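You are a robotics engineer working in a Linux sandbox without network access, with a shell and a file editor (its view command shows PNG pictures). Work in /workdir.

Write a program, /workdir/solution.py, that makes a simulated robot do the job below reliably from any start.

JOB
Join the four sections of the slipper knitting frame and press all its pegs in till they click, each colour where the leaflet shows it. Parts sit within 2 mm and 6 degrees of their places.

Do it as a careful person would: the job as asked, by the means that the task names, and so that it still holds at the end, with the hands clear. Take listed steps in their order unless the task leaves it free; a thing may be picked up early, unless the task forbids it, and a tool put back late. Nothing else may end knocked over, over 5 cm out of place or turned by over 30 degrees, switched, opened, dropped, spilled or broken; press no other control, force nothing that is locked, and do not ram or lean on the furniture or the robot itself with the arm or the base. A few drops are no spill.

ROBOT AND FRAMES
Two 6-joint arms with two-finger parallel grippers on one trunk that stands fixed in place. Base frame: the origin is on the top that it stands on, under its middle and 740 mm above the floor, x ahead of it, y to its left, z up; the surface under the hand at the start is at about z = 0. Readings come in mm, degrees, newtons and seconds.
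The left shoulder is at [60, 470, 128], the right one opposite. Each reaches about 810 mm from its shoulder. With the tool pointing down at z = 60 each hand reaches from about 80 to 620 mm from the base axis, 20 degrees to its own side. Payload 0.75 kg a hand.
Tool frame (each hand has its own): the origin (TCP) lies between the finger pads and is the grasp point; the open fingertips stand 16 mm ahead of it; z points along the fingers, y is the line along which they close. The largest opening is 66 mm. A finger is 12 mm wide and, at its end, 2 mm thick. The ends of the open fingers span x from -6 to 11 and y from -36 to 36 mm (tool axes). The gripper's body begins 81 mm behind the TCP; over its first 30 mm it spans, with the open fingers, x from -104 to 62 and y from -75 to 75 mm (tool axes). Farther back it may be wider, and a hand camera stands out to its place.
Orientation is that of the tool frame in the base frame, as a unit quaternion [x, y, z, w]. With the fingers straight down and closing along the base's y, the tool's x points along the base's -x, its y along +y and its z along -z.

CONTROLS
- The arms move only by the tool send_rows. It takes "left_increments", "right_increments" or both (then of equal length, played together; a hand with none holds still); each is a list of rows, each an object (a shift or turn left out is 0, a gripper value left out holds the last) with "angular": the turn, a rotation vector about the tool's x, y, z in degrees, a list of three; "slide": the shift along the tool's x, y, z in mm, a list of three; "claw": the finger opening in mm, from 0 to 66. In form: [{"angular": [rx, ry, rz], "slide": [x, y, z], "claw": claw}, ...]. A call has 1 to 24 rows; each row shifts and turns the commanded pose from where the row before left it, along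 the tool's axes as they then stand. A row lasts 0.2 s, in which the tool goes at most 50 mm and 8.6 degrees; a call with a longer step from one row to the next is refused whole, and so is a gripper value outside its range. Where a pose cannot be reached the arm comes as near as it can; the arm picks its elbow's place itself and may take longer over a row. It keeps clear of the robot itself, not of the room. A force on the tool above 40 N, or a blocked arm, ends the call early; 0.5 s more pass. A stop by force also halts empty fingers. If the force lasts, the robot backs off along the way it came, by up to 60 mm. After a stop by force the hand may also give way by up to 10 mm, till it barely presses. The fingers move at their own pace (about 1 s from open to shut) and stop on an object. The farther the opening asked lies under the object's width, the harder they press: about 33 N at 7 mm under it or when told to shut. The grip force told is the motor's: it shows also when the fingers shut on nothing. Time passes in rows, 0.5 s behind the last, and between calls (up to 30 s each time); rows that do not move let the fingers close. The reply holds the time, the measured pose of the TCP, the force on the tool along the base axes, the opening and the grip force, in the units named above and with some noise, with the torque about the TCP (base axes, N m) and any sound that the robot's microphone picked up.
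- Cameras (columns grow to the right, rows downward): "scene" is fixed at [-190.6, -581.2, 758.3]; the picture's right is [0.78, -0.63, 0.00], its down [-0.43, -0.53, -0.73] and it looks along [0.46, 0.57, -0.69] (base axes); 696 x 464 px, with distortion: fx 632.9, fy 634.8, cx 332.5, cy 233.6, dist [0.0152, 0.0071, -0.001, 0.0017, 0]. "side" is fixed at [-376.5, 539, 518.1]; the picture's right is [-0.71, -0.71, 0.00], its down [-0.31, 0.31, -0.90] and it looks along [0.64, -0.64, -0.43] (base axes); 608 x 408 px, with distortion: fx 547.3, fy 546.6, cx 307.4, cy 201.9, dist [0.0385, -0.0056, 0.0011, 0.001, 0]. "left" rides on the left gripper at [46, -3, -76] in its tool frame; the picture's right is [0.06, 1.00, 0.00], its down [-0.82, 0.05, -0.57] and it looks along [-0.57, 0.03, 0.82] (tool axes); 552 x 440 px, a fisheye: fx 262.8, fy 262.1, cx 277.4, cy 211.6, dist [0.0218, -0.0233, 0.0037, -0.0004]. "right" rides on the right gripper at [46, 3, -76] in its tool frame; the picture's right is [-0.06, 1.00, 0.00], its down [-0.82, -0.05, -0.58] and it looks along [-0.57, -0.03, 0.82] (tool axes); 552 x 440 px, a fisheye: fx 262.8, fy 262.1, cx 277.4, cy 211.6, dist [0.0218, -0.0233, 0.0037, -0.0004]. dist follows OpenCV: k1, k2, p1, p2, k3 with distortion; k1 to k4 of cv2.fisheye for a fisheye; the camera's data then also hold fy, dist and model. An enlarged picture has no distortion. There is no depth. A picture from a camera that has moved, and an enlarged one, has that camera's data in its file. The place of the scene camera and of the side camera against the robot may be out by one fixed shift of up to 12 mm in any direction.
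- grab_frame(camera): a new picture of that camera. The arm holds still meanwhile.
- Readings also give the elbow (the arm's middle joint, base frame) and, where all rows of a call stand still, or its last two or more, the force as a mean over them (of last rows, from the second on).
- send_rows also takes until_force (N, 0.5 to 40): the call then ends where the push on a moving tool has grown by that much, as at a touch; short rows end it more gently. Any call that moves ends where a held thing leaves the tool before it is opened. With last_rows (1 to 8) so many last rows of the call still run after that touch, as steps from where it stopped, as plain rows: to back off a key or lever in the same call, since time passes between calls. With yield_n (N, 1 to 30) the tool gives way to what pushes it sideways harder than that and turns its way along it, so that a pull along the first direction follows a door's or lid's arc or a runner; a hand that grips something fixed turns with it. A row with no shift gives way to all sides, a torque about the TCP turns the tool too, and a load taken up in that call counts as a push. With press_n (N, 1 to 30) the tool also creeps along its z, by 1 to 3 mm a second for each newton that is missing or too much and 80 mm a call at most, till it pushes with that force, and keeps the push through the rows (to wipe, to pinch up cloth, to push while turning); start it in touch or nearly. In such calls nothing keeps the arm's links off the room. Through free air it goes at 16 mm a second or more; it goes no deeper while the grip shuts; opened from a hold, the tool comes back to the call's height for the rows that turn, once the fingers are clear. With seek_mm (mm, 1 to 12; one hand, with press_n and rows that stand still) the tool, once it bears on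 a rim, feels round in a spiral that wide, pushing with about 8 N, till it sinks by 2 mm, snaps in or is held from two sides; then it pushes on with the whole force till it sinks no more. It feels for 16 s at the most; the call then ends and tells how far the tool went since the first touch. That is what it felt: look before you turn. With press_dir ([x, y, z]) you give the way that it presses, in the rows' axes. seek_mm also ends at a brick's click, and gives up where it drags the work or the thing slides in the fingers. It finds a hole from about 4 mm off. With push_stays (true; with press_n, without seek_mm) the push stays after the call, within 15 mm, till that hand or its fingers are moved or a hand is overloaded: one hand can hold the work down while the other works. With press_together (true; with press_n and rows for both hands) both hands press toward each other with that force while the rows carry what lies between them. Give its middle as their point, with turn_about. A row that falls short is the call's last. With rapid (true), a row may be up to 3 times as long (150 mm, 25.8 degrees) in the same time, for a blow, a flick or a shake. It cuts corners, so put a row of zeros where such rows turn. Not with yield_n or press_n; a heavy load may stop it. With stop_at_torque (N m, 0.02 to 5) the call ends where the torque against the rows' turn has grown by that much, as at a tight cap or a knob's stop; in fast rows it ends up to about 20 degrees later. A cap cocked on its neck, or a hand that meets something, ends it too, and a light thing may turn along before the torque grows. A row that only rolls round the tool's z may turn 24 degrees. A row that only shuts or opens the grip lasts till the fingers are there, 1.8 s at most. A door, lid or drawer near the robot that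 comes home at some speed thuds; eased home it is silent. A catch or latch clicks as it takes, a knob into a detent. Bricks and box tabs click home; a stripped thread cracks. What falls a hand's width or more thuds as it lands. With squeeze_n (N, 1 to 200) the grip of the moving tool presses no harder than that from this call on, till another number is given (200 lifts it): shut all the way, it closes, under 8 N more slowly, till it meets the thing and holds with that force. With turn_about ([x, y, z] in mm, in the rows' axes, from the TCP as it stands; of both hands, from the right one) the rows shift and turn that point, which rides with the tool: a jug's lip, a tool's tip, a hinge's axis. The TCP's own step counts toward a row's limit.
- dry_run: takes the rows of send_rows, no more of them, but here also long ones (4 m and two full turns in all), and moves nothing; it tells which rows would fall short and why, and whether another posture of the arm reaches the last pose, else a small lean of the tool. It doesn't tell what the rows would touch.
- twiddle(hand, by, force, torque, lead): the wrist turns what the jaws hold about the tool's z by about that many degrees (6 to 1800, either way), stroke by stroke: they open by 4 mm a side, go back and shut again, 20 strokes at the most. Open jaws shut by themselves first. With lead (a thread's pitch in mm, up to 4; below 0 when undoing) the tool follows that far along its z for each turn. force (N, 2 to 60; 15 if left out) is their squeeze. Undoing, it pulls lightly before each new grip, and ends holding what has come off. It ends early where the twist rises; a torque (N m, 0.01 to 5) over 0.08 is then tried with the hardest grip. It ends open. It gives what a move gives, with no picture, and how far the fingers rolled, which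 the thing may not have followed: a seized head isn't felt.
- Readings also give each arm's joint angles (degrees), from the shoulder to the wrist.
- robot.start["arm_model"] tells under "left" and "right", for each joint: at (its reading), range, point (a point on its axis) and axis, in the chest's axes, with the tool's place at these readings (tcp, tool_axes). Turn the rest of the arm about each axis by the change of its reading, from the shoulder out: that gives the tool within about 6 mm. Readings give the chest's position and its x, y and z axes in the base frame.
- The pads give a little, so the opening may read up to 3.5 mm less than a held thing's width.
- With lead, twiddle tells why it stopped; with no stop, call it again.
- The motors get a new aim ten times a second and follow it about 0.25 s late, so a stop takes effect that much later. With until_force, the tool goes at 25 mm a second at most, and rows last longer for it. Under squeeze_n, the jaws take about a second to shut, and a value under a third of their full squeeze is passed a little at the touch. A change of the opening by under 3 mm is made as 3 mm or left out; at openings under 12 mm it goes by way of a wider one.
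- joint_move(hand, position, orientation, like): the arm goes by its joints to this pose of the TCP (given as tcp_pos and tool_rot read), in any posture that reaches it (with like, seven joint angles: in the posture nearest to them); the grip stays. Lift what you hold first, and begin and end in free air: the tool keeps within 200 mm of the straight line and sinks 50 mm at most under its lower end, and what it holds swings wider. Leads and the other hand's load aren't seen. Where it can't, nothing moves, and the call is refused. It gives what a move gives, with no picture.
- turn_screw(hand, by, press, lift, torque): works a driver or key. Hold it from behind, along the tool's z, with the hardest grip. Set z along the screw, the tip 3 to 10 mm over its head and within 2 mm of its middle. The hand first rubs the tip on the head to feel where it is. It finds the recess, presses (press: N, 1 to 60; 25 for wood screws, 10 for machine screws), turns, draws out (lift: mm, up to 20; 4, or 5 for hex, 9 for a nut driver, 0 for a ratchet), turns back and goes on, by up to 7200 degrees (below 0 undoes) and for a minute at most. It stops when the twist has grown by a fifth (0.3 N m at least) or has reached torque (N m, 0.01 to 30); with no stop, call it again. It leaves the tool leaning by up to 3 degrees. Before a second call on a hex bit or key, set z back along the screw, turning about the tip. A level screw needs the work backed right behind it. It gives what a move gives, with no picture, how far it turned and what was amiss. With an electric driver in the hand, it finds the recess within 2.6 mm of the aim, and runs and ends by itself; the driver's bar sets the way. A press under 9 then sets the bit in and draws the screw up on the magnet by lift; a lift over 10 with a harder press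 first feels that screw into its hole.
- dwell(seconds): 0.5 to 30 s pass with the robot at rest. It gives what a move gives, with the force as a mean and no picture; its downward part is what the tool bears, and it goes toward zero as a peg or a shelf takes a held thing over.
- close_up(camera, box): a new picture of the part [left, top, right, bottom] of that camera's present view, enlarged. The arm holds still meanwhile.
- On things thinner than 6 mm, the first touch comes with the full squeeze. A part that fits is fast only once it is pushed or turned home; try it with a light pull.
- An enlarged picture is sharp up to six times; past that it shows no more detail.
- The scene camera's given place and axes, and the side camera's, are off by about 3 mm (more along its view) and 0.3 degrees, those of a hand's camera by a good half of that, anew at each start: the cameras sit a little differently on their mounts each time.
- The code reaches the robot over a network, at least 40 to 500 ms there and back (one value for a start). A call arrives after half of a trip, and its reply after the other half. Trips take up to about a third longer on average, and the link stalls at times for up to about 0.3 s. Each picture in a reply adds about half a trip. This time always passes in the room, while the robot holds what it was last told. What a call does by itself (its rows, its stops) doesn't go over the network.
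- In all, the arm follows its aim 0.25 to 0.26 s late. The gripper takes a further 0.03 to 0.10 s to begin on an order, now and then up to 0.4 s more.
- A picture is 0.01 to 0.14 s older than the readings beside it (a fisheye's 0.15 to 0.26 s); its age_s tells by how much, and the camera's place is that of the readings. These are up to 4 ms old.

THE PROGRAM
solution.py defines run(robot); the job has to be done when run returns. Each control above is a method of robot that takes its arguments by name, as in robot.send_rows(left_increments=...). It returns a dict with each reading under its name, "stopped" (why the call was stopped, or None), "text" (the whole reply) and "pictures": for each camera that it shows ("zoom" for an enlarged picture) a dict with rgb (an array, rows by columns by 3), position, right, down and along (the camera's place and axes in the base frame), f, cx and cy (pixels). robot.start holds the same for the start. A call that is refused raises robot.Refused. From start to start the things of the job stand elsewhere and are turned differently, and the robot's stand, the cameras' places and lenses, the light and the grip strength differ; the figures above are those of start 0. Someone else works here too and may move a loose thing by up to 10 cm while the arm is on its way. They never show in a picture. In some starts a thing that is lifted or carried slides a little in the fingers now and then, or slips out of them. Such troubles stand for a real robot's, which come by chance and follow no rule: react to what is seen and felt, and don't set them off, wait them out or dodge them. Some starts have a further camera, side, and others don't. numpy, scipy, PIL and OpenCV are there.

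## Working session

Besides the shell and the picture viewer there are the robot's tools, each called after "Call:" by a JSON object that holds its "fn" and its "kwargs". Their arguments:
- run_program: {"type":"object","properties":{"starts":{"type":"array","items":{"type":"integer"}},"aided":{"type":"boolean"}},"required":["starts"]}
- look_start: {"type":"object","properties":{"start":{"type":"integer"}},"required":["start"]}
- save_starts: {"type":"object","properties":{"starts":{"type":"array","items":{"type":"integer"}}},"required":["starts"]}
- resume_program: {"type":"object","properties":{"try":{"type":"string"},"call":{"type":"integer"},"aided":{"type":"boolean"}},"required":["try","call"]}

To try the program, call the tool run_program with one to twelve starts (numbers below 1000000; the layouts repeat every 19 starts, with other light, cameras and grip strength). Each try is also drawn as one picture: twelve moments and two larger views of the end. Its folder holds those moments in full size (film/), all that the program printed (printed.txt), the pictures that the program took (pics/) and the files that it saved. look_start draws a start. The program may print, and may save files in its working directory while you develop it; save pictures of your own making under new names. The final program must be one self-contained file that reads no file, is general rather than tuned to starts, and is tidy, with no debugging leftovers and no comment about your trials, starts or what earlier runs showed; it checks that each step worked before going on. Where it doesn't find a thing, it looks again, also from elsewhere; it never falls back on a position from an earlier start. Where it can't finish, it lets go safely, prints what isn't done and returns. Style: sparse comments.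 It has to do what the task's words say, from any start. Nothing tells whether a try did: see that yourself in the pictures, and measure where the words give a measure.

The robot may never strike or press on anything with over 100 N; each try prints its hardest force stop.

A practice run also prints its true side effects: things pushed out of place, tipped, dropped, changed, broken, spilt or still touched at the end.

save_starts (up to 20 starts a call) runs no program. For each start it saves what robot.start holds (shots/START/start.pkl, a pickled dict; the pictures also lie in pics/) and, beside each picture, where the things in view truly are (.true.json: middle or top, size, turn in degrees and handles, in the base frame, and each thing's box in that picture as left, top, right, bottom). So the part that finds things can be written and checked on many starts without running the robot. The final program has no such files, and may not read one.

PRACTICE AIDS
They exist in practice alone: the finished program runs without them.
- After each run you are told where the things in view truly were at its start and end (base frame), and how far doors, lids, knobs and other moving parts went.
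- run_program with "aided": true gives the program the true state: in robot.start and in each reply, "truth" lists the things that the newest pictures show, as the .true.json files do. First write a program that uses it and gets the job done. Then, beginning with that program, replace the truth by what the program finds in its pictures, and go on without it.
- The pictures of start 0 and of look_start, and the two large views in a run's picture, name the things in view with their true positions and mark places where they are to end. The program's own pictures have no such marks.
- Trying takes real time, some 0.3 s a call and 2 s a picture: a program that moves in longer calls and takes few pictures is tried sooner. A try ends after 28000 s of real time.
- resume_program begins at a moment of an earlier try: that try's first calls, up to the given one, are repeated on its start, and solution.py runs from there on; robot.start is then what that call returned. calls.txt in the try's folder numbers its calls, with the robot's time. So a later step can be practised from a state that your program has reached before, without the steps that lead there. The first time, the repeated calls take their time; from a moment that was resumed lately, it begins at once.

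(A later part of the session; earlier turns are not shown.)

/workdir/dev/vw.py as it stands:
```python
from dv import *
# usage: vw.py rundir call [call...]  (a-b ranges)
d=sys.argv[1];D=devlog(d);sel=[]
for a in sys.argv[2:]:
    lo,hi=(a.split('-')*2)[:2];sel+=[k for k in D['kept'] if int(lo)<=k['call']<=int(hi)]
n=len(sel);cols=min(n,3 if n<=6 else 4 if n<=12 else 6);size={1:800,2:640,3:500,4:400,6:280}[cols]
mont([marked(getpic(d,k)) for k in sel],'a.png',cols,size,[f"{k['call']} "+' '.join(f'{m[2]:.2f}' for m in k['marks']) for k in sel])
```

```bash
cd /workdir; cat src/h_build.py
```

```text
# ---------------------------------------------------------------- the frame

# The leaflet's order: each section's seat against the lugged end, then (section, hole, colour).
SEATS = [('lugged', np.eye(4)), ('straight', planar(-28.45, RING, 0, 0)),
         ('straight', planar(-28.45, -RING, 0, 0)), ('plain', planar(-56.9, 0, 0, 180))]
END_COLOURS = list(enumerate(['orange', 'white', 'white', 'orange']))
PEGS = ([(0, *peg) for peg in END_COLOURS] + [(k, hole, 'white') for k in (1, 2) for hole in (0, 1)]
        + [(3, *peg) for peg in END_COLOURS] + [(0, 4, 'yellow')])
FRAME_MIDDLE, FRAME_HALF = np.array([-16.5, 0, THICK]), np.array([87.5, 47])
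FINGERTIP = np.array([3.5, 0, TIP])


def footprint(site, margin):
    return apply(site, at_height(box(*FRAME_HALF + margin), 0) + FRAME_MIDDLE)[:, :2]


def in_footprint(site, points, margin):
    return (np.abs((apply(inv(site), points) - FRAME_MIDDLE)[:, :2]) < FRAME_HALF + margin).all(1).any()


def levelled(M):
    return planar(*M[:3, 3], heading(M[:, 0]))


def fitting_holds(part):
    """Holds from which the part can go into the frame. A lying peg is taken at 45 degrees, so that
    a quarter turn of the hand stands it up."""
    if not part.is_peg:
        return list(holds(part))
    along = 26.8 if part.shape.length > 40 else 20.5
    return [(peg_hold(along, 180, -45, lean), 12.2, abs(lean) / 4) for lean in (0, -10, 10)]


class Site(Handler):
    """Chooses and clears a place for the frame, and brings parts to the arm that builds it."""

    def choose_site(self):
        racks = np.vstack([at_height(along_polygon(box(a, b), 10)[0] + (x, y), 0) for x, y, a, b, _ in RACKS])
        solids = [part.solid() for part in self.loose() if part.kind != 'lugged']
        centre_line = (self.arms[0].shoulder[1] + self.arms[1].shoulder[1]) / 2
        options = []
        for arm, x, y, yaw in product(self.arms, (-58, -42, -26, -10), range(-225, 226, 10), (90, -90)):
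            site = planar(x, y, MAT_TOP, yaw) @ shift(x=-FRAME_MIDDLE[0])
            reach = np.linalg.norm(footprint(site, -10) - arm.shoulder[:2], axis=1)
            if not in_footprint(site, racks, 12):
                cost = 6 * sum(in_footprint(site, solid, 16) for solid in solids)
                cost += 0.5 * max(0, reach.max() - 440) + 0.5 * max(0, 215 - reach.min())
                cost += 0.15 * max(0, 200 - abs(y - centre_line)) + 0.01 * abs(x + 42)
                options.append((cost, arm, site))
        cost, self.main, self.site = min(options, key=lambda option: option[0])
        log('site', self.main.side, self.site[:2, 3], heading(self.site[:, 0]), 'cost', cost)

    def free_spots(self, part, arm):
        """Poses on the mat where an arm could lay the part for the main arm, and their costs."""
        x, y, yaw = grid(np.arange(-96, 97, 12), np.arange(-300, 301, 12), np.arange(0, 360, 30))
        level = flat_pose(part.shape, (0, 0), 0)
        level = shift(z=-apply(level, part.shape.solid)[:, 2].min()) @ level
        spots = pose(turn(2, yaw * DEG), np.c_[x, y, 0 * x + MAT_TOP]) @ level
        spots = spots[np.hypot(x - arm.shoulder[0], y - arm.shoulder[1]) < 590]
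        relief = self.relief([part], [(footprint(self.site, 12), 60)])
        points = apply_all(spots, part.shape.solid[::11])
        free = ((relief.under(points, 10) <= MAT_TOP) & (np.abs(points[..., :2]) < MAT_HALF - 5).all(-1)).all(1)
        spots, points = spots[free], points[free]
        costs = 4 * (relief.under(points, 20) > MAT_TOP).any(1)
        costs = costs + 0.012 * np.linalg.norm(spots[:, :2, 3] - part.middle[:2], axis=1)
        costs += np.min([reach_costs(self.main, relief, spots @ way[0])
                         for way in sorted(fitting_holds(part), key=lambda way: way[2])[:2 - part.is_peg]], 0)
        for user, easy in [(arm, 530), (self.main, 560)]:
            costs += np.maximum(0, np.linalg.norm((points.mean(1) - user.shoulder)[:, :2], axis=1) - easy) / 12
        best = np.argsort(costs)[:150]
        return spots[best], costs[best]

    def moving_grasp(self, parts):
        """The easiest grasp, by either arm, that takes one of these parts to a free spot."""
        first = [self.best_grasp(arm, part, holds(part)) for part in parts for arm in self.arms]
        best = None
        for grasp in sorted(filter(None, first), key=lambda grasp: grasp.cost)[:3]:
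            if best is None or grasp.cost + 4 < best.cost:
                spots, costs = self.free_spots(grasp.part, grasp.arm)
                grasp = len(spots) and self.best_grasp(grasp.arm, grasp.part, holds(grasp.part), spots, costs)
                best = min(filter(None, [best, grasp]), key=lambda grasp: grasp.cost, default=None)
        return best

    def shift_one(self, grasp):
        if grasp is None:
            raise Setback('there is no way to take the part')
        self.take(grasp)
        self.put(grasp.goal)

    def clear_site(self, but=None):
        for _ in range(12):
            parts = [p for p in self.loose() if p.kind != but and in_footprint(self.site, p.solid(), 14)]
            if not parts:
                return
            self.shift_one(self.moving_grasp(parts))

    def fetch(self, kind, goals=None):
        """Ends with a part of this kind in the main hand, held so that it can be fitted."""
        for attempt in range(4):
            if not self.loose(kind):
                self.searches += 1
                self.search_everywhere(kind, self.searches)
            if not self.loose(kind):
                raise Setback(f'no {kind} part is to be seen')
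            direct = [self.best_grasp(self.main, part, fitting_holds(part), goals) for part in self.loose(kind)]
            direct = min(filter(None, direct), key=lambda grasp: grasp.cost, default=None)
            moving = None if direct and direct.cost < 10 + 5 * attempt else self.moving_grasp(self.loose(kind))
            if direct and (moving is None or direct.cost < moving.cost + 2):
                self.take(direct)
                return direct.goal
            self.shift_one(moving)
        raise Setback(f'no {kind} part could be brought within reach')

    def recover(self):
        """Frees the hands after a setback and looks for anything that has fallen."""
        part = self.load
        for arm in self.arms:
            if arm.pose()[2, 3] < 90:
                arm.move(shift(z=35) @ arm.pose(), step=10)
        if part is None:
            return
        arm = part.grasp.arm
        if arm.reading('opening') < 3:
            self.load = None
            self.seek(part.kind, arm.pose()[:3, 3])
        else:
            spots, costs = self.free_spots(part, arm)
            costs = costs.clip(0, 50) + reach_costs(arm, self.relief(), spots @ part.grasp.local)
            self.put(spots[costs.argmin()], blind=True)


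class Builder(Site):
    def __init__(self, robot):
        super().__init__(robot)
        self.sections, self.pegs, self.searches = [], {}, 0

    # ------------------------------------------------------------ seeing the frame

    def hole(self, k, hole):
        """The pose of a peg that is fully home in this hole."""
        section = self.sections[k]
        return section.pose @ shift(*section.shape.holes[hole], THICK - STEM)

    def move_frame(self, parts, by):
        for k, section in enumerate(self.sections):
            if section in parts:
                for part in [section] + [peg for (n, _), peg in self.pegs.items() if n == k]:
                    part.pose = by @ part.pose
        self.site = planar(*self.sections[0].pose[:2, 3], MAT_TOP, heading(self.sections[0].pose[:, 0]))

    def see_frame(self, picture, each=(), guesses=()):
        """Fits the frame as a whole, then some sections on their own; says whether it was found."""
        picture = picture.behind([*self.pegs.values(), *filter(None, [self.load])])
        M = self.sections[0].pose
        whole, best = Joined(self.sections, self.sections, M), (M, 0)
        for guess in [M, *guesses] + [shift(x, y) @ M for r in (4, 9) for x, y in arc(r, 0, 300, 6)]:
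            best = max(best, picture.fit(whole, levelled(guess), (5, 5, 2, 0.005, 0.005, 0.1),
                                         narrowing(picture, M[:3, 3], 3.5))[:2], key=lambda fit: fit[1])
            if best[1] > 0.75:
                break
        log('  frame', round(best[1], 2), offset(M, best[0]) / [1, 1, 1, DEG, DEG, DEG])
        if best[1] < 0.5:
            return False
        self.move_frame(self.sections, best[0] @ inv(M))
        for section in each:
            M, share, _ = picture.fit(Joined([section], self.sections, section.pose), section.pose,
                                      (0.5, 0.5, 0.05, 0.001, 0.001, 0.015), narrowing(picture, M[:3, 3], 1.5))
            log('    ', section.kind, round(share, 2), offset(section.pose, M) / [1, 1, 1, DEG, DEG, DEG])
            if share > 0.6:
                self.move_frame([section], M @ inv(section.pose))
        for section in self.sections:
            mark(picture, section.kind, section.pose, best[1])
        return True

    def overlook(self, like=None):
        """A picture of the whole frame from above; finds the frame again if it has been moved."""
        for distance, half in [(185, 90), (330, 170)]:
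            middle = apply(self.sections[0].pose, FRAME_MIDDLE)
            self.go_and_see(self.main, middle, distance, like)
            picture = self.main.picture(square(middle, half))
            guesses = [poses[0] @ planar(0, 0, 0, flip) @ inv(section.pose) @ self.sections[0].pose
                       for kind, poses in (section_candidates(picture, middle, half) if half > 100 else ())
                       for section in self.sections if section.kind == kind
                       for flip in ((0, 180) if kind == 'straight' else (0,))]
            if self.see_frame(picture, self.sections, guesses):
                return picture if half < 100 else self.overlook(like)
        raise Setback('the frame is not to be seen')

    # ------------------------------------------------------------ putting a held part in

    def measure(self, target, near):
        """Looks at the held part and the frame in one picture."""
        arm, part = self.main, self.load
        solid = apply(arm.pose() @ part.held, part.shape.solid)
        picture = arm.picture(np.vstack([around(solid, 5), square(target, 42)]))
        self.check_load(arm, picture)
        if not self.see_frame(picture, near):
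            raise Setback('the frame is not where it had been')

    def hover(self, goal, key, gap):
        """Holds the part so that the shoulder would lower its key point on to the goal's."""
        arm, part = self.main, self.load
        velocity = arm.rates(apply(part.held, key))[0][:, 1]
        M = shift(*velocity * gap / velocity[2]) @ goal @ inv(part.held)
        if arm.margin(M) < -1:
            raise Setback(f'the {part.kind} part is held too far askew')
        arm.move(M, step=10)
        arm.settle(M, 2.0, 2)

    def line_up(self, goal, key, within):
        arm, part = self.main, self.load
        point, target = apply(part.held, key), apply(goal, key)
        for k in range(10):
            miss = target - arm.landing(point, target[2])
            error = offset(arm.pose() @ part.held, goal)[3:] / DEG
            gap = apply(arm.pose(), point)[2] - target[2]
            log('  miss', miss[:2], error, round(gap, 1))
            if np.linalg.norm(miss) > 4 or np.hypot(*error[:2]) > 2.5 or not 1.2 < gap < 8:
                self.hover(goal, key, 4)
            elif np.linalg.norm(miss) + 0.5 * abs(error[2]) * (not part.is_peg) > within + 0.03 * k:
                arm.trim(point, miss, None if part.is_peg else error[2] * DEG)
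            else:
                break

    def enter(self, seat, key, height, depth, near, within):
        """Starts the held part into the frame, whose top it touches at this height above its seat."""
        arm, part = self.main, self.load
        above = shift(z=height)
        M = shift(z=12) @ above @ seat() @ inv(part.held)
        body = np.vstack([finger_points(part.grasp.width), apply(part.held, part.shape.solid)])
        lift = max(0, 14 - self.relief().room(apply(M, body), 12))
        self.travel(arm, shift(z=lift) @ M, load=part)
        self.measure(apply(above @ seat(), key), near)
        for attempt in range(6):
            self.hover(above @ seat(), key, 4.5)
            self.measure(apply(above @ seat(), key), near)
            dither = shift(*arc(0.35 * (attempt > 1), 0, 270, 4)[attempt % 4])
            self.line_up(dither @ above @ seat(), key, within)
            point, top = apply(part.held, key), apply(above @ seat(), key)
            arm.sink(point, apply(arm.pose(), point)[2] - top[2] + depth)
            self.measure(top, near)
            error = apply(part.pose, key) - apply(above @ seat(), key)
            log('  entered?', error, offset(seat(), part.pose)[3:] / DEG, arm.reading('contact_force'))
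            if error[2] < -1.8 and np.linalg.norm(error[:2]) < 2:
                return
            arm.move(shift(z=7) @ arm.pose(), step=5, rest=0)
        raise Setback(f'the {part.kind} part would not go in')

    # ------------------------------------------------------------ sections

    def far_end(self, straight):
        return apply(straight.pose, [-HALF_STRAIGHT - 0.45, 0, 0])

    def seat(self, k):
        """Where section k goes, given how those before it really lie."""
        lugged = levelled(self.sections[0].pose)
        if k == 3:
            a, b = map(self.far_end, self.sections[1:3])
            return planar(*((a + b) / 2)[:2], lugged[2, 3], heading(a - b) + 90)
        swing = offset(lugged @ SEATS[1][1], self.sections[1].pose)[5] if k == 2 else 0
        pivot = shift(x=HALF_STRAIGHT - 3.5)
        return lugged @ SEATS[k][1] @ pivot @ planar(0, 0, 0, np.clip(swing / DEG, -1, 1)) @ inv(pivot)

    def lay_first(self):
        self.clear_site(but='lugged')
        self.fetch('lugged', self.site[None])
        part = self.load
        self.put(self.site)
        part.fitted = True
        self.sections.append(part)
        self.move_frame([], np.eye(4))

    def join(self, k):
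        kind, arm = SEATS[k][0], self.main
        self.clear_site()
        flips = planar(0, 0, 0, 180)[None].repeat(1 + (kind == 'straight'), 0)
        flips[0] = np.eye(4)
        goal = self.fetch(kind, self.seat(k) @ flips)
        part = self.load
        if abs(offset(goal, self.seat(k))[3:]).max() > 2:
            part.held, part.grasp.local = part.held @ flips[1], flips[1] @ part.grasp.local
        key = np.array([HALF_STRAIGHT - 3.5 if kind == 'straight' else -3.5, 0, 0])
        self.enter(lambda: self.seat(k), key, THICK, 3.2, self.sections[1:] if k == 3 else (), 0.45)
        arm.move(self.seat(k) @ inv(part.held), step=3)
        arm.lean_on(apply(part.held, key), 7)
        self.measure(apply(self.seat(k), key), ())
        log('  seated', offset(self.seat(k), part.pose) / [1, 1, 1, DEG, DEG, DEG], arm.reading('contact_force'))
        arm.follow([arm.pose()])
        seen = part.pose
        self.let_go(26 * UP)
        part.pose, part.fitted = levelled(shift(z=self.seat(k)[2, 3] - seen[2, 3]) @ seen), True
        self.sections.append(part)
        self.overlook()
        log('  joined', [offset(self.sections[0].pose @ SEATS[n][1], s.pose) / [1, 1, 1, DEG, DEG, DEG] for n, s in enumerate(self.sections)][1:])

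    # ------------------------------------------------------------ pegs

    def stand_peg(self, k, hole, colour):
        arm = self.main
        self.clear_site()
        self.fetch(colour)
        part, relief = self.load, self.relief()
        spins = pose(turn(2, np.arange(0, 360, 10) * DEG), np.zeros(3))
        poses = shift(z=5) @ self.hole(k, hole) @ spins @ inv(part.held)
        inward = unit((apply(self.site, FRAME_MIDDLE) - self.hole(k, hole)[:3, 3])[:2])
        costs = reach_costs(arm, relief, poses) - 2.5 * unit(poses[:, :2, 2]) @ inward
        costs += [crowding(relief, M, 26) + crowding(relief, M, 16) for M in poses]
        costs += 0.01 * np.abs(arm.joints_for(poses) - arm.joints()).max(1) / DEG
        log('  spin', costs.argmin() * 10, costs.min().round(1))
        if costs.min() == np.inf:
            raise Setback('the hole cannot be reached with this hold')
        spin = spins[costs.argmin()]
        self.enter(lambda: levelled(self.hole(k, hole)) @ spin, np.zeros(3), STEM, 5.5, [self.sections[k]], 0.6)
        self.let_go(14 * UP - 22 * arm.pose()[:3, 2])
        part.pose, part.fitted = shift(z=6) @ self.hole(k, hole), True
        self.pegs[k, hole] = part

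    def proud(self, picture, k, hole):
        """How far the peg in this hole stands above its seat, or None if it is not seen there."""
        peg, home = self.pegs[k, hole], self.hole(k, hole)
        eye = picture.camera[:3, 3]
        picture = picture.behind([p for p in self.pegs.values()
                                  if np.linalg.norm(p.middle - eye) < np.linalg.norm(peg.middle - eye) - 3])
        M, share, _ = max((picture.fit(Standing(peg.shape), shift(z=z) @ home, (0.3, 0.3, 4, 0.02, 0.02, 0.01),
                                       narrowing(picture, home[:3, 3], 1.5)) for z in (0, 3, 6, 8)),
                          key=lambda fit: fit[1])
        mark(picture, peg.kind, M, share)
        log('  peg', k, hole, round(share, 2), offset(home, M) / [1, 1, 1, DEG, DEG, DEG])
        if share < 0.55 or colour_share(picture, peg.kind, M) < 0.4:
            return None
        peg.pose = M
        return M[2, 3] - home[2, 3]

    def press_pose(self, point):
        R = pointing(*grid(np.arange(-180, 180, 15), [0]))
        poses = pose(R, point - R @ FINGERTIP)
        costs = reach_costs(self.main, self.relief(), poses)
        costs += 0.02 * np.abs(self.main.joints_for(poses) - self.main.joints()).max(1) / DEG
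        inward = unit((apply(self.site, FRAME_MIDDLE) - point)[:2])
        return poses[(costs - 1.5 * poses[:, :2, 0] @ inward).argmin()]

    def press(self, M):
        """Pushes down with the shut fingertips from this pose, ever harder, till a click is heard."""
        arm = self.main
        arm.move(shift(z=4) @ M, claw=0)
        arm.settle(shift(z=4) @ M, 1.3, 3)
        arm.sink(FINGERTIP, arm.pose()[2, 3] - M[2, 3] + 1)
        clicked = False
        for newtons in (12, 7, 7, 6, 5, 4, 4, 4):
            going = arm.lean_on(FINGERTIP, newtons)
            clicked = any(sound in arm.reply.get('heard', '') for sound in ('snap', 'click'))
            log('  push', arm.pose()[:3, 3] - M[:3, 3], arm.reading('contact_force'), arm.reply.get('heard'))
            if clicked or not going:
                break
        arm.follow([shift(z=dz) @ arm.pose() for dz in (0, 8, 16, 28)], rest=1)
        return clicked

    def press_peg(self, k, hole):
        arm, peg = self.main, self.pegs[k, hole]
        M = self.press_pose(apply(peg.pose, peg.shape.length * UP))
        self.travel(arm, shift(z=25) @ M, claw=44)
        picture = arm.picture(np.vstack([around(peg.solid(), 5), square(self.hole(k, hole)[:3, 3], 42)]))
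        if not self.see_frame(picture, [self.sections[k]]):
            raise Setback('the frame is not where it had been')
        if self.proud(picture, k, hole) is None:
            self.parts.remove(self.pegs.pop((k, hole)))
            self.seek(peg.kind, peg.middle)
            raise Setback('the peg does not stand in its hole')
        peg.clicked = self.press(pose(M[:3, :3], apply(peg.pose, peg.shape.length * UP) - M[:3, :3] @ FINGERTIP))
        if not peg.clicked:
            raise Setback('the peg did not click')
        peg.pose = self.hole(k, hole)

    def fit_peg(self, k, hole, colour):
        if (k, hole) not in self.pegs:
            self.stand_peg(k, hole, colour)
        if not self.pegs[k, hole].clicked:
            self.press_peg(k, hole)

    # ------------------------------------------------------------ the whole job

    def attempt(self, step, *args):
        """Tries a step several times; says whether it was done."""
        for _ in range(6):
            try:
                self.recover() if self.troubled else None
                self.troubled = False
                log('STEP', step.__name__, args)
                step(*args)
                checkpoint(self)
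                return True
            except (Setback, self.robot.Refused) as trouble:
                log('SETBACK', trouble)
                self.troubled = True
        return False

    troubled = False

    def build(self):
        if not self.arms[1].sightings:
            for arm in self.arms:
                self.survey(arm)
            checkpoint(self)
        if not self.sections:
            log({kind: self.missing(kind) for kind in KIT})
            self.choose_site()
            self.attempt(self.lay_first)
        for k in range(len(self.sections), 4):
            if not self.attempt(self.join, k):
                return
        for peg in PEGS:
            self.attempt(self.fit_peg, *peg)
        picture = self.overlook()
        for k, hole in self.pegs:
            self.proud(picture, k, hole)
        for arm in self.arms:
            self.park(arm)
```

View /workdir/start0/pics/000_scene.png

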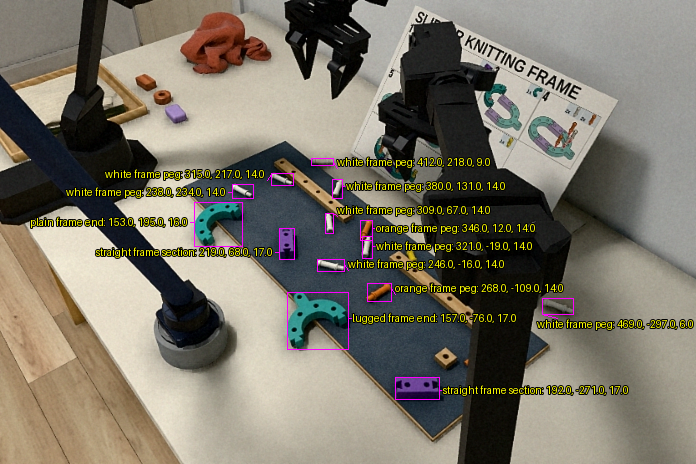

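```bash
cd /workdir; ls runs | tail -8; ls runs/016_start8 | head -30; grep -v "  mat " runs/016_start8/log.txt | sed -n 1,150p | cut -c1-190
```

```text
011_start0
012_start0
012_start8
013_start0
014_start0
015_start0
016_start0
016_start8
calls.txt
ck_0094.pkl
ck_0133.pkl
ck_0173.pkl
ck_0201.pkl
ck_0229.pkl
ck_0261.pkl
ck_1333.pkl
dev.pkl
film
film.png
log.txt
pics
printed.txt
solution.py
[47 95] calibrated left [ 5.92  1.95  1.21 -0.23 -0.03  0.48  0.33  0.19 -0.09 -3.33  0.29  3.18  0.    0.01 -0.16 -0.09 -0.12  0.02 -0.15  0.95 -3.34 -0.12  0.04  0.05] [0.29 0.61 0.31 0.28
[94 202] calibrated right [-2.45  1.6  -0.07  0.07 -0.25  0.1   0.09  0.56  0.15 -1.39 -0.33  4.16  0.   -0.01 -0.04 -0.1   0.06  0.14  0.61  1.65  1.16 -0.02  0.04  0.04] [0.44 0.53 0.35 0.
[94 202] == checkpoint 
[94 202] {'lugged': 0, 'plain': 0, 'straight': 0, 'white': 0, 'orange': 0, 'yellow': 0}
[94 202] site left [-26.  171.5] 90.0 cost 6.16
[94 202] STEP lay_first ()
[94 202] take plain [-15.27  70.75  17.41] left cost 0.7 37.5 0
[97 224]   refit plain 0.87 [-14.63  70.72  16.72] [ 0.64 -0.03 -0.69]
[104 237]   at grasp [-0.3  -0.41 -0.17] [ 0.8 -2.3  0.6]
[106 240]   opening 22.3 32.7
[107 240]   in hand plain 0.88 [ 0.07  0.42 -0.    0.4   0.18 -1.16]
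[109 243]   in hand plain 0.89 [-0.02  0.09 -0.02  0.1  -0.06 -0.06]
[111 248]   down [-0.57  0.48  0.34] [-0.8  2.  -0.2]
[115 252]   refit plain 0.84 [11.61  1.22 16.87] [ 0.18  0.75 -0.13]
[115 252] take lugged [-122.91  189.78   15.6 ] left cost 2.2 37.5 0
[117 256]   refit lugged 0.91 [-122.29  189.38   16.67] [ 0.62 -0.4   1.07]
[121 263]   at grasp [ 0.33 -0.    0.98] [-0.4  0.8 -1.1]
[123 267]   opening 22.3 32.5
[124 267]   in hand lugged 0.89 [ 0.33  0.34 -0.12  0.72 -0.49 -2.34]
[127 276]   in hand lugged 0.74 [-0.08  0.08 -0.33  0.12 -0.03 -0.33]
[129 281]   down [-0.91  0.2  -0.36] [-0.1 -0.2  0.3]
[133 286]   refit lugged 0.88 [-26.74 198.34  16.86] [ 0.2  -0.1  -0.14]
[133 286] == checkpoint 
[133 286] STEP join (1,)
[133 286] take straight [-75.9  -23.88  15.85] left cost 0.0 36.3 0
[136 296]   refit straight 0.86 [-76.38 -23.93  16.68] [-0.48 -0.05  0.83]
[143 308]   at grasp [ 0.21 -0.77  1.31] [ 0.4 -1.4  0.2]
[145 312]   opening 21.1 33.0
[146 312]   in hand straight 0.89 [-0.01 -0.11 -0.43  2.1  -0.26  0.08]
[148 317]   in hand straight 0.75 [ 0.11  0.05 -0.32 -0.25 -0.45 -0.12]
[148 317]   frame 0.83 [ 0.18 -1.51  0.25 -0.53  0.17  0.05]
[150 320]   in hand straight 0.82 [-0.01 -0.07  0.05 -0.06  0.01  0.14]
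[150 320]   frame 0.74 [-0.06 -0.21  0.18  0.15 -0.07  0.22]
[150 320]   miss [1.14 0.59] [-0.24 -0.05  0.09] 4.3
[151 322]   miss [-0.44 -0.25] [0.01 0.04 0.09] 4.2
[152 324]   miss [ 0.6 -0.2] [-0.15 -0.12 -0.07] 4.3
[153 325]   miss [-0.12  1.36] [ 0.11 -0.52  0.07] 4.5
[154 327]   miss [-0.49  0.88] [ 0.11 -0.36  0.08] 4.6
[155 328]   miss [ 0.64 -1.36] [-0.17  0.19  0.1 ] 4.8
[156 330]   miss [ 0.02 -0.2 ] [-0.07 -0.21 -0.07] 4.8
[158 332]   in hand straight 0.78 [ 0.01 -0.03 -0.02 -0.14  0.2  -0.07]
[158 332]   frame 0.81 [ 0.64  0.3  -0.1  -0.02 -0.04 -0.33]
[158 332]   entered? [ 0.82  1.32 -1.23] [ 0.55 -1.08  0.25] [ 0.4  1.9 -0.5]
[162 338]   in hand straight 0.78 [-0.11  0.01  0.12 -0.18  0.04 -0.01]
[162 338]   frame 0.77 [-0.01  0.04  0.11  0.01  0.06 -0.38]
[162 338]   miss [-0.69 -0.62] [-0.07  0.06 -0.38] 4.1
[163 340]   miss [-0.35  0.  ] [-0.22 -0.12 -0.22] 4.1
[165 342]   in hand straight 0.71 [-0.35 -0.14  0.71 -2.67  0.18 -0.04]
[165 342]   frame 0.81 [ 0.71  0.61  0.05 -0.01 -0.02 -0.9 ]
[165 342]   entered? [-0.61  0.76 -2.79] [ 3.64 -1.25  1.1 ] [ 0.1 -0.3 -1. ]
[168 347]   in hand straight 0.68 [-0.02  0.09 -0.03  1.7  -0.07  0.05]
[168 347]   frame 0.9 [-1.23 -1.34 -0.15 -0.2   0.04  0.25]
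[168 347]   seated [ 0.99  0.02  0.5  -1.78  0.02 -0.26] [-0.4  0.8  4.2]
[173 355]   frame 0.91 [-0.58 -0.2   0.09  0.13 -0.11 -0.21]
[173 355]      lugged 0.93 [ 0.01  0.01 -0.   -0.   -0.01 -0.01]
[173 355]      straight 0.9 [-0.06 -0.01 -0.   -0.   -0.   -0.17]
[173 355]   joined [array([ 0.92, -0.01,  0.24,  0.25,  0.17, -0.41])]
[173 355] == checkpoint 
[173 355] STEP join (2,)
[173 355] take straight [ -85.08 -119.33   15.98] left cost 0.0 36.3 0
[175 360]   refit straight 0.9 [ -84.96 -120.05   16.36] [ 0.12 -0.73  0.39]
[180 369]   at grasp [ 0.42  0.94 -0.26] [-0.4  6.7  0. ]
[182 372]   opening 21.1 32.9
[183 372]   in hand straight 0.83 [-0.01 -0.32  0.13  0.73 -0.03 -0.06]
[185 377]   in hand straight 0.77 [-0.02  0.06 -0.01 -2.13 -0.33 -0.31]
[185 377]   frame 0.8 [ 0.36 -0.32 -0.12  0.24  0.05  0.06]
[187 380]   in hand straight 0.79 [-0.13 -0.11  0.24 -0.52  0.49  0.12]
[187 380]   frame 0.84 [-0.08  0.24  0.14  0.04 -0.01 -0.01]
[187 380]   miss [ 0.68 -1.43] [-0.78 -0.72 -0.14] 5.8
[188 382]   miss [1.1  0.96] [-0.9  -1.38 -0.14] 5.7
[189 384]   miss [0.66 0.63] [-0.75 -1.2  -0.06] 5.9
[190 385]   miss [-0.83 -0.61] [-0.2  -0.92 -0.15] 6.0
[191 387]   miss [0.26 0.34] [-0.59 -1.19  0.1 ] 6.2
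[193 389]   in hand straight 0.81 [-0.28 -0.08  0.4  -0.21 -0.52  0.19]
[193 389]   frame 0.84 [ 0.05 -0.48  0.08  0.    0.17 -0.28]
[193 389]   entered? [-0.47  1.19 -1.93] [ 1.59 -0.61  0.33] [-0.9  0.4 -0.1]
[196 394]   in hand straight 0.65 [-0.01  0.05  0.13  0.19  0.33 -0.1 ]
[196 394]   frame 0.92 [-1.12 -0.93 -0.    0.23  0.28 -0.53]
[196 394]   seated [ 1.13 -0.08  0.62 -0.3   0.26  0.56] [0.4 0.1 5.9]
[201 402]   frame 0.88 [-0.19  0.36  0.78 -0.42 -0.05  0.41]
[201 402]      lugged 0.96 [ 0.01  0.06 -0.02 -0.   -0.   -0.1 ]
[201 402]      straight 0.67 [-0.1   0.09 -0.   -0.   -0.   -0.14]
[201 402]      straight 0.92 [ 0.02 -0.19 -0.   -0.   -0.   -0.34]
[201 402]   joined [array([ 0.74, -0.02,  0.26,  0.25,  0.17, -0.45]), array([ 1.2 , -0.21,  0.16, -0.39, -0.21, -0.08])]
[201 402] == checkpoint 
[201 402] STEP join (3,)
[201 402] take plain [11.61  1.22 16.87] left cost 0.0 37.5 0
[203 408]   refit plain 0.86 [11.61  1.06 16.79] [ 0.01 -0.16 -0.09]
[208 417]   at grasp [-0.33  0.56  0.76] [-1.1  2.8  0.1]
[210 420]   opening 22.0 32.7
[211 420]   in hand plain 0.9 [-0.28  0.72 -0.07  0.82 -0.08 -2.26]
[213 424]   in hand plain 0.9 [ 0.22 -0.32 -0.82 -1.73 -1.15  0.18]
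[213 424]   frame 0.74 [ 1.86  0.63 -0.85 -0.34 -0.26 -0.07]
[213 424]      straight 0.79 [-0.01 -0.   -0.    0.    0.    0.07]
[213 424]      straight 0.0 [ 0.  0.  0.  0. -0. -0.]
[217 430]   in hand plain 0.93 [ 0.01  0.03 -0.01  0.08 -0.06  0.03]
[217 430]   frame 0.74 [ 0.05  0.17 -0.27 -0.01 -0.   -0.04]
[217 430]      straight 0.8 [ 0.01  0.   -0.    0.    0.    0.04]
[217 430]      straight 0.0 [ 0. -0. -0.  0.  0.  0.]
[217 430]   miss [-0.1   1.35] [-0.04  0.35 -0.18] 5.2
[218 432]   miss [-0.1   0.88] [ 0.09  0.26 -0.06] 5.4
[219 434]   miss [-0.04  0.27] [ 0.1   0.14 -0.06] 5.7
[221 436]   in hand plain 0.92 [-0.01 -0.01 -0.02 -0.04  0.02 -0.04]
[221 436]   frame 0.77 [ 1.05  0.29  0.26 -0.06 -0.06  0.52]
[221 436]      straight 1.0 [-0.01  0.   -0.    0.    0.    0.01]
[221 436]      straight 0.0 [ 0.  0.  0. -0.  0.  0.]
[221 436]   entered? [-0.49  0.48 -3.35] [-0.72  1.37 -0.72] [ 0.2  0.3 -1. ]
[224 441]   in hand plain 0.93 [-0.02  0.08 -0.05  0.55  0.08  0.03]
[224 441]   frame 0.94 [-0.03 -0.14 -0.04 -0.12 -0.46  0.41]
[224 441]   seated [ 0.58 -0.34  0.22  0.18  0.58 -0.52] [ 0.5 -0.3  2.7]
[229 448]   frame 0.94 [ 0.39 -0.53 -0.22  0.35  0.24 -0.28]
[229 448]      lugged 0.97 [ 0.06 -0.18  0.   -0.   -0.01  0.16]
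[229 448]      straight 0.97 [-0.3   0.28 -0.    0.01 -0.    0.18]
[229 448]      straight 0.96 [-0.52  0.2   0.   -0.   -0.    0.1 ]
[229 448]      plain 0.99 [ 0.03  0.08  0.    0.   -0.01  0.12]
[229 448]   joined [array([ 0.46,  0.51,  0.25,  0.26,  0.18, -0.32]), array([ 0.52,  0.25,  0.16, -0.39, -0.2 , -0.15]), array([-0.29, -0.57,  0.62, -0.56, -0.63, -0.19])]
[229 448] == checkpoint 
[229 448] STEP fit_peg (0, 0, 'orange')
[229 448] take orange [ 73.34 287.22  14.6 ] left cost 9.6 21.2 2
[231 453]   refit orange 0.92 [ 73.43 287.61  14.14] [ 0.09  0.39 -0.46]
[238 466]   at grasp [-1.14  0.14 -1.34] [-0.4  0.2  0. ]
[240 470]   opening 7.4 33.2
[241 470]   in hand orange 0.82 [-0.48 -0.62 -0.74 -0.12  0.3  -0.38]
[241 470]   spin 120 -0.8
[243 476]   in hand orange 0.91 [-0.26 -0.02  0.6   0.26 -0.22  0.27]
[243 476]   frame 0.88 [ 0.33  1.34 -0.48  0.63  0.32 -0.07]
[243 476]      lugged 0.86 [-0.12  0.13 -0.01 -0.   -0.   -0.18]
[245 478]   in hand orange 0.92 [-0.02  0.07  0.08 -0.2   0.2  -0.2 ]
[245 478]   frame 0.88 [ 0.22 -0.06 -0.17 -0.07 -0.02  0.  ]
[245 478]      lugged 0.85 [ 0.    0.01 -0.01 -0.   -0.   -0.  ]
[245 478]   miss [0.07 0.86] [-0.08 -0.04  0.2 ] 4.6
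[246 480]   miss [0.08 0.56] [-0.08 -0.05  0.2 ] 4.6
[248 483]   in hand orange 0.97 [-0.15 -0.18  0.04  0.54 -0.08  0.55]
[248 483]   frame 0.75 [ 0.4   0.46  1.23 -0.03 -0.43  0.72]
[248 483]      lugged 0.74 [-0.06  0.11 -0.    0.01  0.   -0.42]
[248 483]   entered? [-1.18  0.45 -4.68] [-2.23 -1.44 -0.24] [ 0.1 -0.8  1.7]
[252 491]   frame 0.74 [-0.4   0.27  0.14 -0.25  0.09  0.1 ]
[252 491]      lugged 0.89 [-0.01  0.03 -0.01 -0.   -0.02 -0.04]
[252 491]   peg 0 0 0.86 [-0.07  0.2   7.6   0.59 -0.35 -0.  ]
[256 499]   push [-0.8   2.33 -3.17] [ 0.3 -0.2  8. ] None
[257 501]   push [-1.63  3.45 -4.39] [ 0.6 -0.8 14.6] None
[258 503]   push [-1.95  4.64 -5.7 ] [-0.2  1.7 21.9] None
[259 505]   push [-2.06  4.73 -5.99] [-0.7  1.9 27. ] None
[260 506]   push [-1.86  4.86 -9.02] [ 2.  -2.1 26.1] snap
[261 508] == checkpoint 
[261 508] STEP fit_peg (0, 1, 'white')
[261 508] take white [ 27.86 323.95  13.19] left cost 1.5 26.2 0
[263 513]   refit white 0.83 [ 26.77 323.7   13.59] [-1.09 -0.25  0.4 ]
[268 522]   at grasp [-0.87  0.4  -0.3 ] [-0.6  1.4 -0.5]
[270 526]   opening 7.4 33.6
```

```bash
cd /workdir; grep -v "  mat " runs/016_start8/log.txt | sed -n 151,200p | cut -c1-170; echo ......; grep -v "  mat " runs/016_start0/log.txt | awk -F'[][ ]' '$2>=334 && $2<=500' | cut -c1-170 | grep -v "miss\|in hand\|lugged 0" | head -90
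```

```text
[271 526]   in hand white 0.81 [-0.35 -0.41 -1.01 -0.09  0.17 -0.09]
[271 526]   spin 160 -1.5
[273 531]   in hand white 0.9 [-0.29 -0.02  0.41  0.24 -0.11  0.24]
[273 531]   frame 0.84 [ 0.55  1.98 -1.    0.1   0.41  1.02]
[273 531]      lugged 0.87 [-0.13  0.05  0.01  0.02 -0.01 -0.61]
[276 535]   in hand white 0.9 [-0.04  0.02  0.13  0.    0.01  0.  ]
[276 535]   frame 0.9 [ 0.06 -0.22 -0.11  0.06 -0.14 -0.  ]
[276 535]      lugged 0.92 [ 0.01 -0.02  0.02  0.02 -0.01 -0.09]
[276 535]   miss [1.44 0.18] [-0.1   0.21  0.07] 5.4
[277 537]   miss [-0.97  0.17] [-0.43 -0.1  -0.28] 4.6
[278 539]   miss [-0.09 -0.77] [-0.06 -0.19 -0.22] 4.5
[279 541]   miss [0.14 0.72] [ 0.03  0.27 -0.49] 6.0
[280 542]   miss [-0.55 -0.12] [-0.09 -0.12 -0.4 ] 5.0
[282 545]   in hand white 0.95 [-0.   -0.19 -0.07  0.53 -0.13  0.53]
[282 545]   frame 0.89 [-0.17  0.71 -0.09 -0.08 -0.06  0.6 ]
[282 545]      lugged 0.91 [-0.02  0.02  0.02  0.03 -0.   -0.11]
[282 545]   entered? [-0.54  0.3  -2.83] [-3.24 -0.6  -0.01] [-1.  -0.5  1.3]
[286 552]   frame 0.87 [-0.16 -1.24  0.31 -0.48 -0.21  0.09]
[286 552]      lugged 0.9 [ 0.01 -0.05  0.03 -0.01 -0.    0.06]
[286 552]   peg 0 1 0.32 [-0.17 -0.32  7.37  0.99 -0.46 -0.  ]
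[286 552] seek white [-13.5  207.29  46.08]
[318 625] SETBACK the peg does not stand in its hole
[318 625] STEP fit_peg (0, 1, 'white')
[318 625] take white [-87.34  27.4   15.32] left cost 2.3 26.2 0
[321 638]   refit white 0.88 [-86.04  26.86  14.76] [ 1.29 -0.54 -0.56]
[324 644]   at grasp [-0.19 -0.39 -0.18] [-0.4  0.1  0.2]
[326 648]   opening 7.8 33.2
[327 648]   in hand white 0.83 [-0.26 -0.29 -1.67  0.08  0.33 -0.25]
[327 648]   spin 160 -0.8
[330 657]   in hand white 0.86 [-5.02  0.01  4.75  0.65 15.44  0.95]
[330 657]   frame 0.73 [ 0.35  1.13 -0.17  0.27  0.43 -0.05]
[330 657]      lugged 0.66 [-0.44  0.17  0.    0.   -0.   -0.04]
[331 660]    stopped: stopped in row 3 (left hand): the force on the tool passed its limit at 48 N (the readings are from after the stop); the commanded pose is now the m
[333 662]    stopped: stopped in row 2 (left hand): the force on the tool passed its limit at 51 N (the readings are from after the stop); the commanded pose is now the m
[334 662]   in hand white 0.86 [-0.45  0.13  0.27 -0.44  0.73 -0.82]
[334 662]   frame 0.91 [-0.44 -1.3  -0.4   0.2  -0.31 -1.86]
[334 662]      lugged 0.43 [-0.09 -0.06 -0.   -0.   -0.   -0.08]
[334 662]   miss [7.5  8.27] [-2.81  2.39 -1.6 ] 25.0
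[335 665]    stopped: stopped in row 5 (left hand): the force on the tool passed its limit at 40 N (the readings are from after the stop); the commanded pose is now the m
[337 668]    stopped: stopped in row 3 (left hand): the force on the tool passed its limit at 44 N (the readings are from after the stop); the commanded pose is now the m
[337 668]   miss [6.82 8.53] [-1.01  3.27 -0.12] 20.8
[339 671]    stopped: stopped in row 3 (left hand): the force on the tool passed its limit at 45 N (the readings are from after the stop); the commanded pose is now the m
[340 673]   miss [7.87 7.78] [-0.79  3.37  0.12] 20.5
[341 674]    stopped: stopped in row 4 (left hand): the force on the tool passed its limit at 44 N (the readings are from after the stop); the commanded pose is now the m
[343 677]    stopped: stopped in row 3 (left hand): the force on the tool passed its limit at 42 N (the readings are from after the stop); the commanded pose is now the m
[343 677]   miss [7.95 7.87] [-0.61  3.43 -0.06] 20.7
[345 680]    stopped: stopped in row 3 (left hand): the force on the tool passed its limit at 42 N (the readings are from after the stop); the commanded pose is now the m
[346 682]   miss [7.81 7.88] [-0.57  3.42  0.07] 20.4
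[347 683]    stopped: stopped in row 4 (left hand): the force on the tool passed its limit at 43 N (the readings are from after the stop); the commanded pose is now the m
[349 686]    stopped: stopped in row 3 (left hand): the force on the tool passed its limit at 45 N (the readings are from after the stop); the commanded pose is now the m
......
[334 569]   frame 0.87 [-0.35  0.39 -1.03 -0.06  0.52  0.13]
[334 569]      straight 0.87 [-0.05  0.11 -0.01  0.01  0.   -0.28]
[334 569]      straight 0.98 [-0.06 -0.49 -0.   -0.01 -0.    0.34]
[334 569]      plain 1.0 [-0.04  0.02  0.01 -0.   -0.01 -0.14]
[334 569]   joined [array([ 0.43, -0.12,  0.12,  0.13,  0.2 ,  0.09]), array([-0.71, -0.4 ,  0.19, -0.08,  0.32,  0.27]), array([ 0.26,  0.29,  0.58, -0.16, -0.59, -0.67]
[334 569] == checkpoint 
[334 569] STEP fit_peg (0, 0, 'orange')
[334 569] take orange [68.75 17.86 13.17] left cost 0.2 26.2 0
[336 573]   refit orange 0.98 [68.78 17.65 14.44] [ 0.03 -0.21  1.27]
[342 583]   at grasp [ 0.64 -0.07  0.79] [ 0.6  1.5 -0.5]
[344 586]   opening 7.6 32.6
[350 599]   down [-0.25  1.78  1.12] [-2.7  3.2 -0.5]
[354 603]   refit orange 0.99 [23.34 24.79 13.93] [-0.43 -1.02 -0.07]
[354 603] take orange [23.34 24.79 13.93] left cost 0.0 26.2 0
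[357 613]   refit orange 0.9 [24.33 25.27 14.11] [1.   0.48 0.18]
[361 620]   at grasp [-0.56 -0.14 -1.06] [-0.7  2.1 -0.5]
[363 623]   opening 7.6 33.1
[364 623]   spin 130 -1.6
[366 628]   frame 0.91 [-0.51  0.61  0.67  0.57  0.    0.15]
[369 632]   frame 0.92 [-0.22  0.04  0.15 -0.03 -0.05  0.01]
[375 640]   frame 0.82 [ 0.19  0.52  0.33  0.15 -0.14  0.52]
[375 640]   entered? [-0.04 -0.15 -2.77] [-1.38 -1.58 -0.47] [-3.1  0.4  3.6]
[379 646]   frame 0.87 [ 0.41 -0.28  0.07 -0.09 -0.12  0.05]
[379 646]   peg 0 0 0.89 [-0.14  0.13  8.81  1.25  0.02 -0.  ]
[383 654]   push [-1.58  0.98 -2.54] [ 0.7 -0.2  9. ] None
[384 656]   push [-2.08  1.78 -3.8 ] [ 0.1 -1.1 14.8] None
[385 657]   push [-2.57  2.79 -4.75] [-0.5 -0.4 22.2] None
[386 659]   push [-2.62  2.77 -8.34] [ 1.5 -1.9 25. ] snap
[387 661] == checkpoint 
[387 661] STEP fit_peg (0, 1, 'white')
[387 661] take white [ 96.44 298.26  14.67] left cost 0.0 26.2 0
[390 669]   refit white 0.9 [ 96.99 298.27  14.63] [ 0.55  0.01 -0.04]
[395 678]   at grasp [ 0.5   0.69 -0.6 ] [0.2 0.  0.3]
[397 681]   opening 7.6 33.3
[398 681]   spin 160 -0.8
[401 689]   frame 0.91 [-0.35  0.9  -0.   -0.25  0.36  0.07]
[403 692]   frame 0.92 [-0.53 -0.85  0.11  0.04  0.06  0.23]
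[407 697]   frame 0.92 [-0.08  1.75 -0.2   0.06 -0.15  0.36]
[407 697]   entered? [-0.3   0.45 -2.07] [-3.47 -0.41  0.29] [0.4 0.2 2.3]
[411 704]   frame 0.9 [ 0.76 -0.33 -0.19 -0.27 -0.29 -0.  ]
[411 704]   peg 0 1 0.56 [-0.07 -0.39  8.58  0.2  -0.78 -0.  ]
[415 712]   push [-0.53  1.61 -2.2 ] [ 0.6 -0.8 10.7] None
[416 713]   push [-0.95  1.81 -3.09] [-0.2 -0.8 17.4] None
[417 715]   push [-2.26  2.72 -4.45] [-2.3  1.2 23.4] None
[418 717]   push [-4.21  2.16 -6.96] [-0.7 -1.8 23.8] None
[419 718]   push [-4.6   2.36 -8.03] [-0.3 -2.3 26.3] snap
[420 720] == checkpoint 
[420 720] STEP fit_peg (0, 2, 'white')
[420 720] take white [27.87 70.77 14.17] left cost 0.9 26.2 0
[422 724]   refit white 0.91 [28.79 70.26 13.67] [ 0.92 -0.51 -0.51]
[428 734]   at grasp [-0.45 -0.39  2.35] [-1.6  6.   0.6]
[430 737]   opening 7.6 33.1
[431 737]   spin 180 -0.2
[433 743]   frame 0.89 [-0.5   0.07 -0.35 -0.49  0.47  0.53]
[435 745]   frame 0.9 [ 0.01  0.23  0.23  0.16 -0.14  0.03]
[439 751]   frame 0.85 [ 0.01 -0.49  0.31  0.61  0.16 -0.25]
[439 751]   entered? [ 0.55  0.46 -2.02] [-1.01  3.96 -0.23] [-0.8  1.4  5.5]
[443 758]   frame 0.84 [ 0.98 -0.3  -0.11 -0.42 -0.57  0.03]
[443 758]   peg 0 2 0.32 [ 0.1  -0.37  3.69  0.04  0.62  0.  ]
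[443 758] seek white [-59.28 260.97  45.73]
[471 814] SETBACK the peg does not stand in its hole
[471 814] STEP fit_peg (0, 2, 'white')
[471 814] take white [ 98.64 134.53  14.42] left cost 0.0 26.2 0
[473 819]   refit white 0.83 [ 99.29 133.52  13.68] [ 0.65 -1.01 -0.74]
[478 828]   at grasp [-0.73  1.   -0.22] [-1.5  3.2  0.5]
[480 830]   opening 7.6 33.0
[481 830]   spin 260 0.8
[484 840]   frame 0.83 [-1.32 -0.61 -1.38  0.04  0.55 -0.7 ]
[485 842]    stopped: stopped in row 4 (left hand): the force on the tool passed its limit at 45 N (the readings are from after the stop); the commanded pose is now the m
[486 843]    stopped: stopped in row 3 (left hand): the force on the tool passed its limit at 47 N (the readings are from after the stop); the commanded pose is now the m
[487 844]    stopped: stopped in row 3 (left hand): the force on the tool passed its limit at 46 N (the readings are from after the stop); the commanded pose is now the m
[488 844]   frame 0.66 [-8.32 -4.63 -0.64  0.04  0.03 -1.04]
[489 846]    stopped: stopped in row 4 (left hand): the force on the tool passed its limit at 46 N (the readings are from after the stop); the commanded pose is now the m
[491 849]    stopped: stopped in row 3 (left hand): the force on the tool passed its limit at 46 N (the readings are from after the stop); the commanded pose is now the m
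[492 851]    stopped: stopped in row 5 (left hand): the force on the tool passed its limit at 40 N (the readings are from after the stop); the commanded pose is now the m
[494 854]    stopped: stopped in row 3 (left hand): the force on the tool passed its limit at 43 N (the readings are from after the stop); the commanded pose is now the m
[496 857]    stopped: stopped in row 3 (left hand): the force on the tool passed its limit at 40 N (the readings are from after the stop); the commanded pose is now the m
[498 860]    stopped: stopped in row 4 (left hand): the force on the tool passed its limit at 40 N (the readings are from after the stop); the commanded pose is now the m
[500 862]    stopped: stopped in row 3 (left hand): the force on the tool passed its limit at 40 N (the readings are from after the stop); the commanded pose is now the m
```

```bash
cd /workdir/dev; python vw.py ../runs/016_start8 273 276 282 286 252 248; cp ../v/a.png ../v/b.png;  python vw.py ../runs/016_start0 435 439 443 407 411 379
```

```text
(no output)
```

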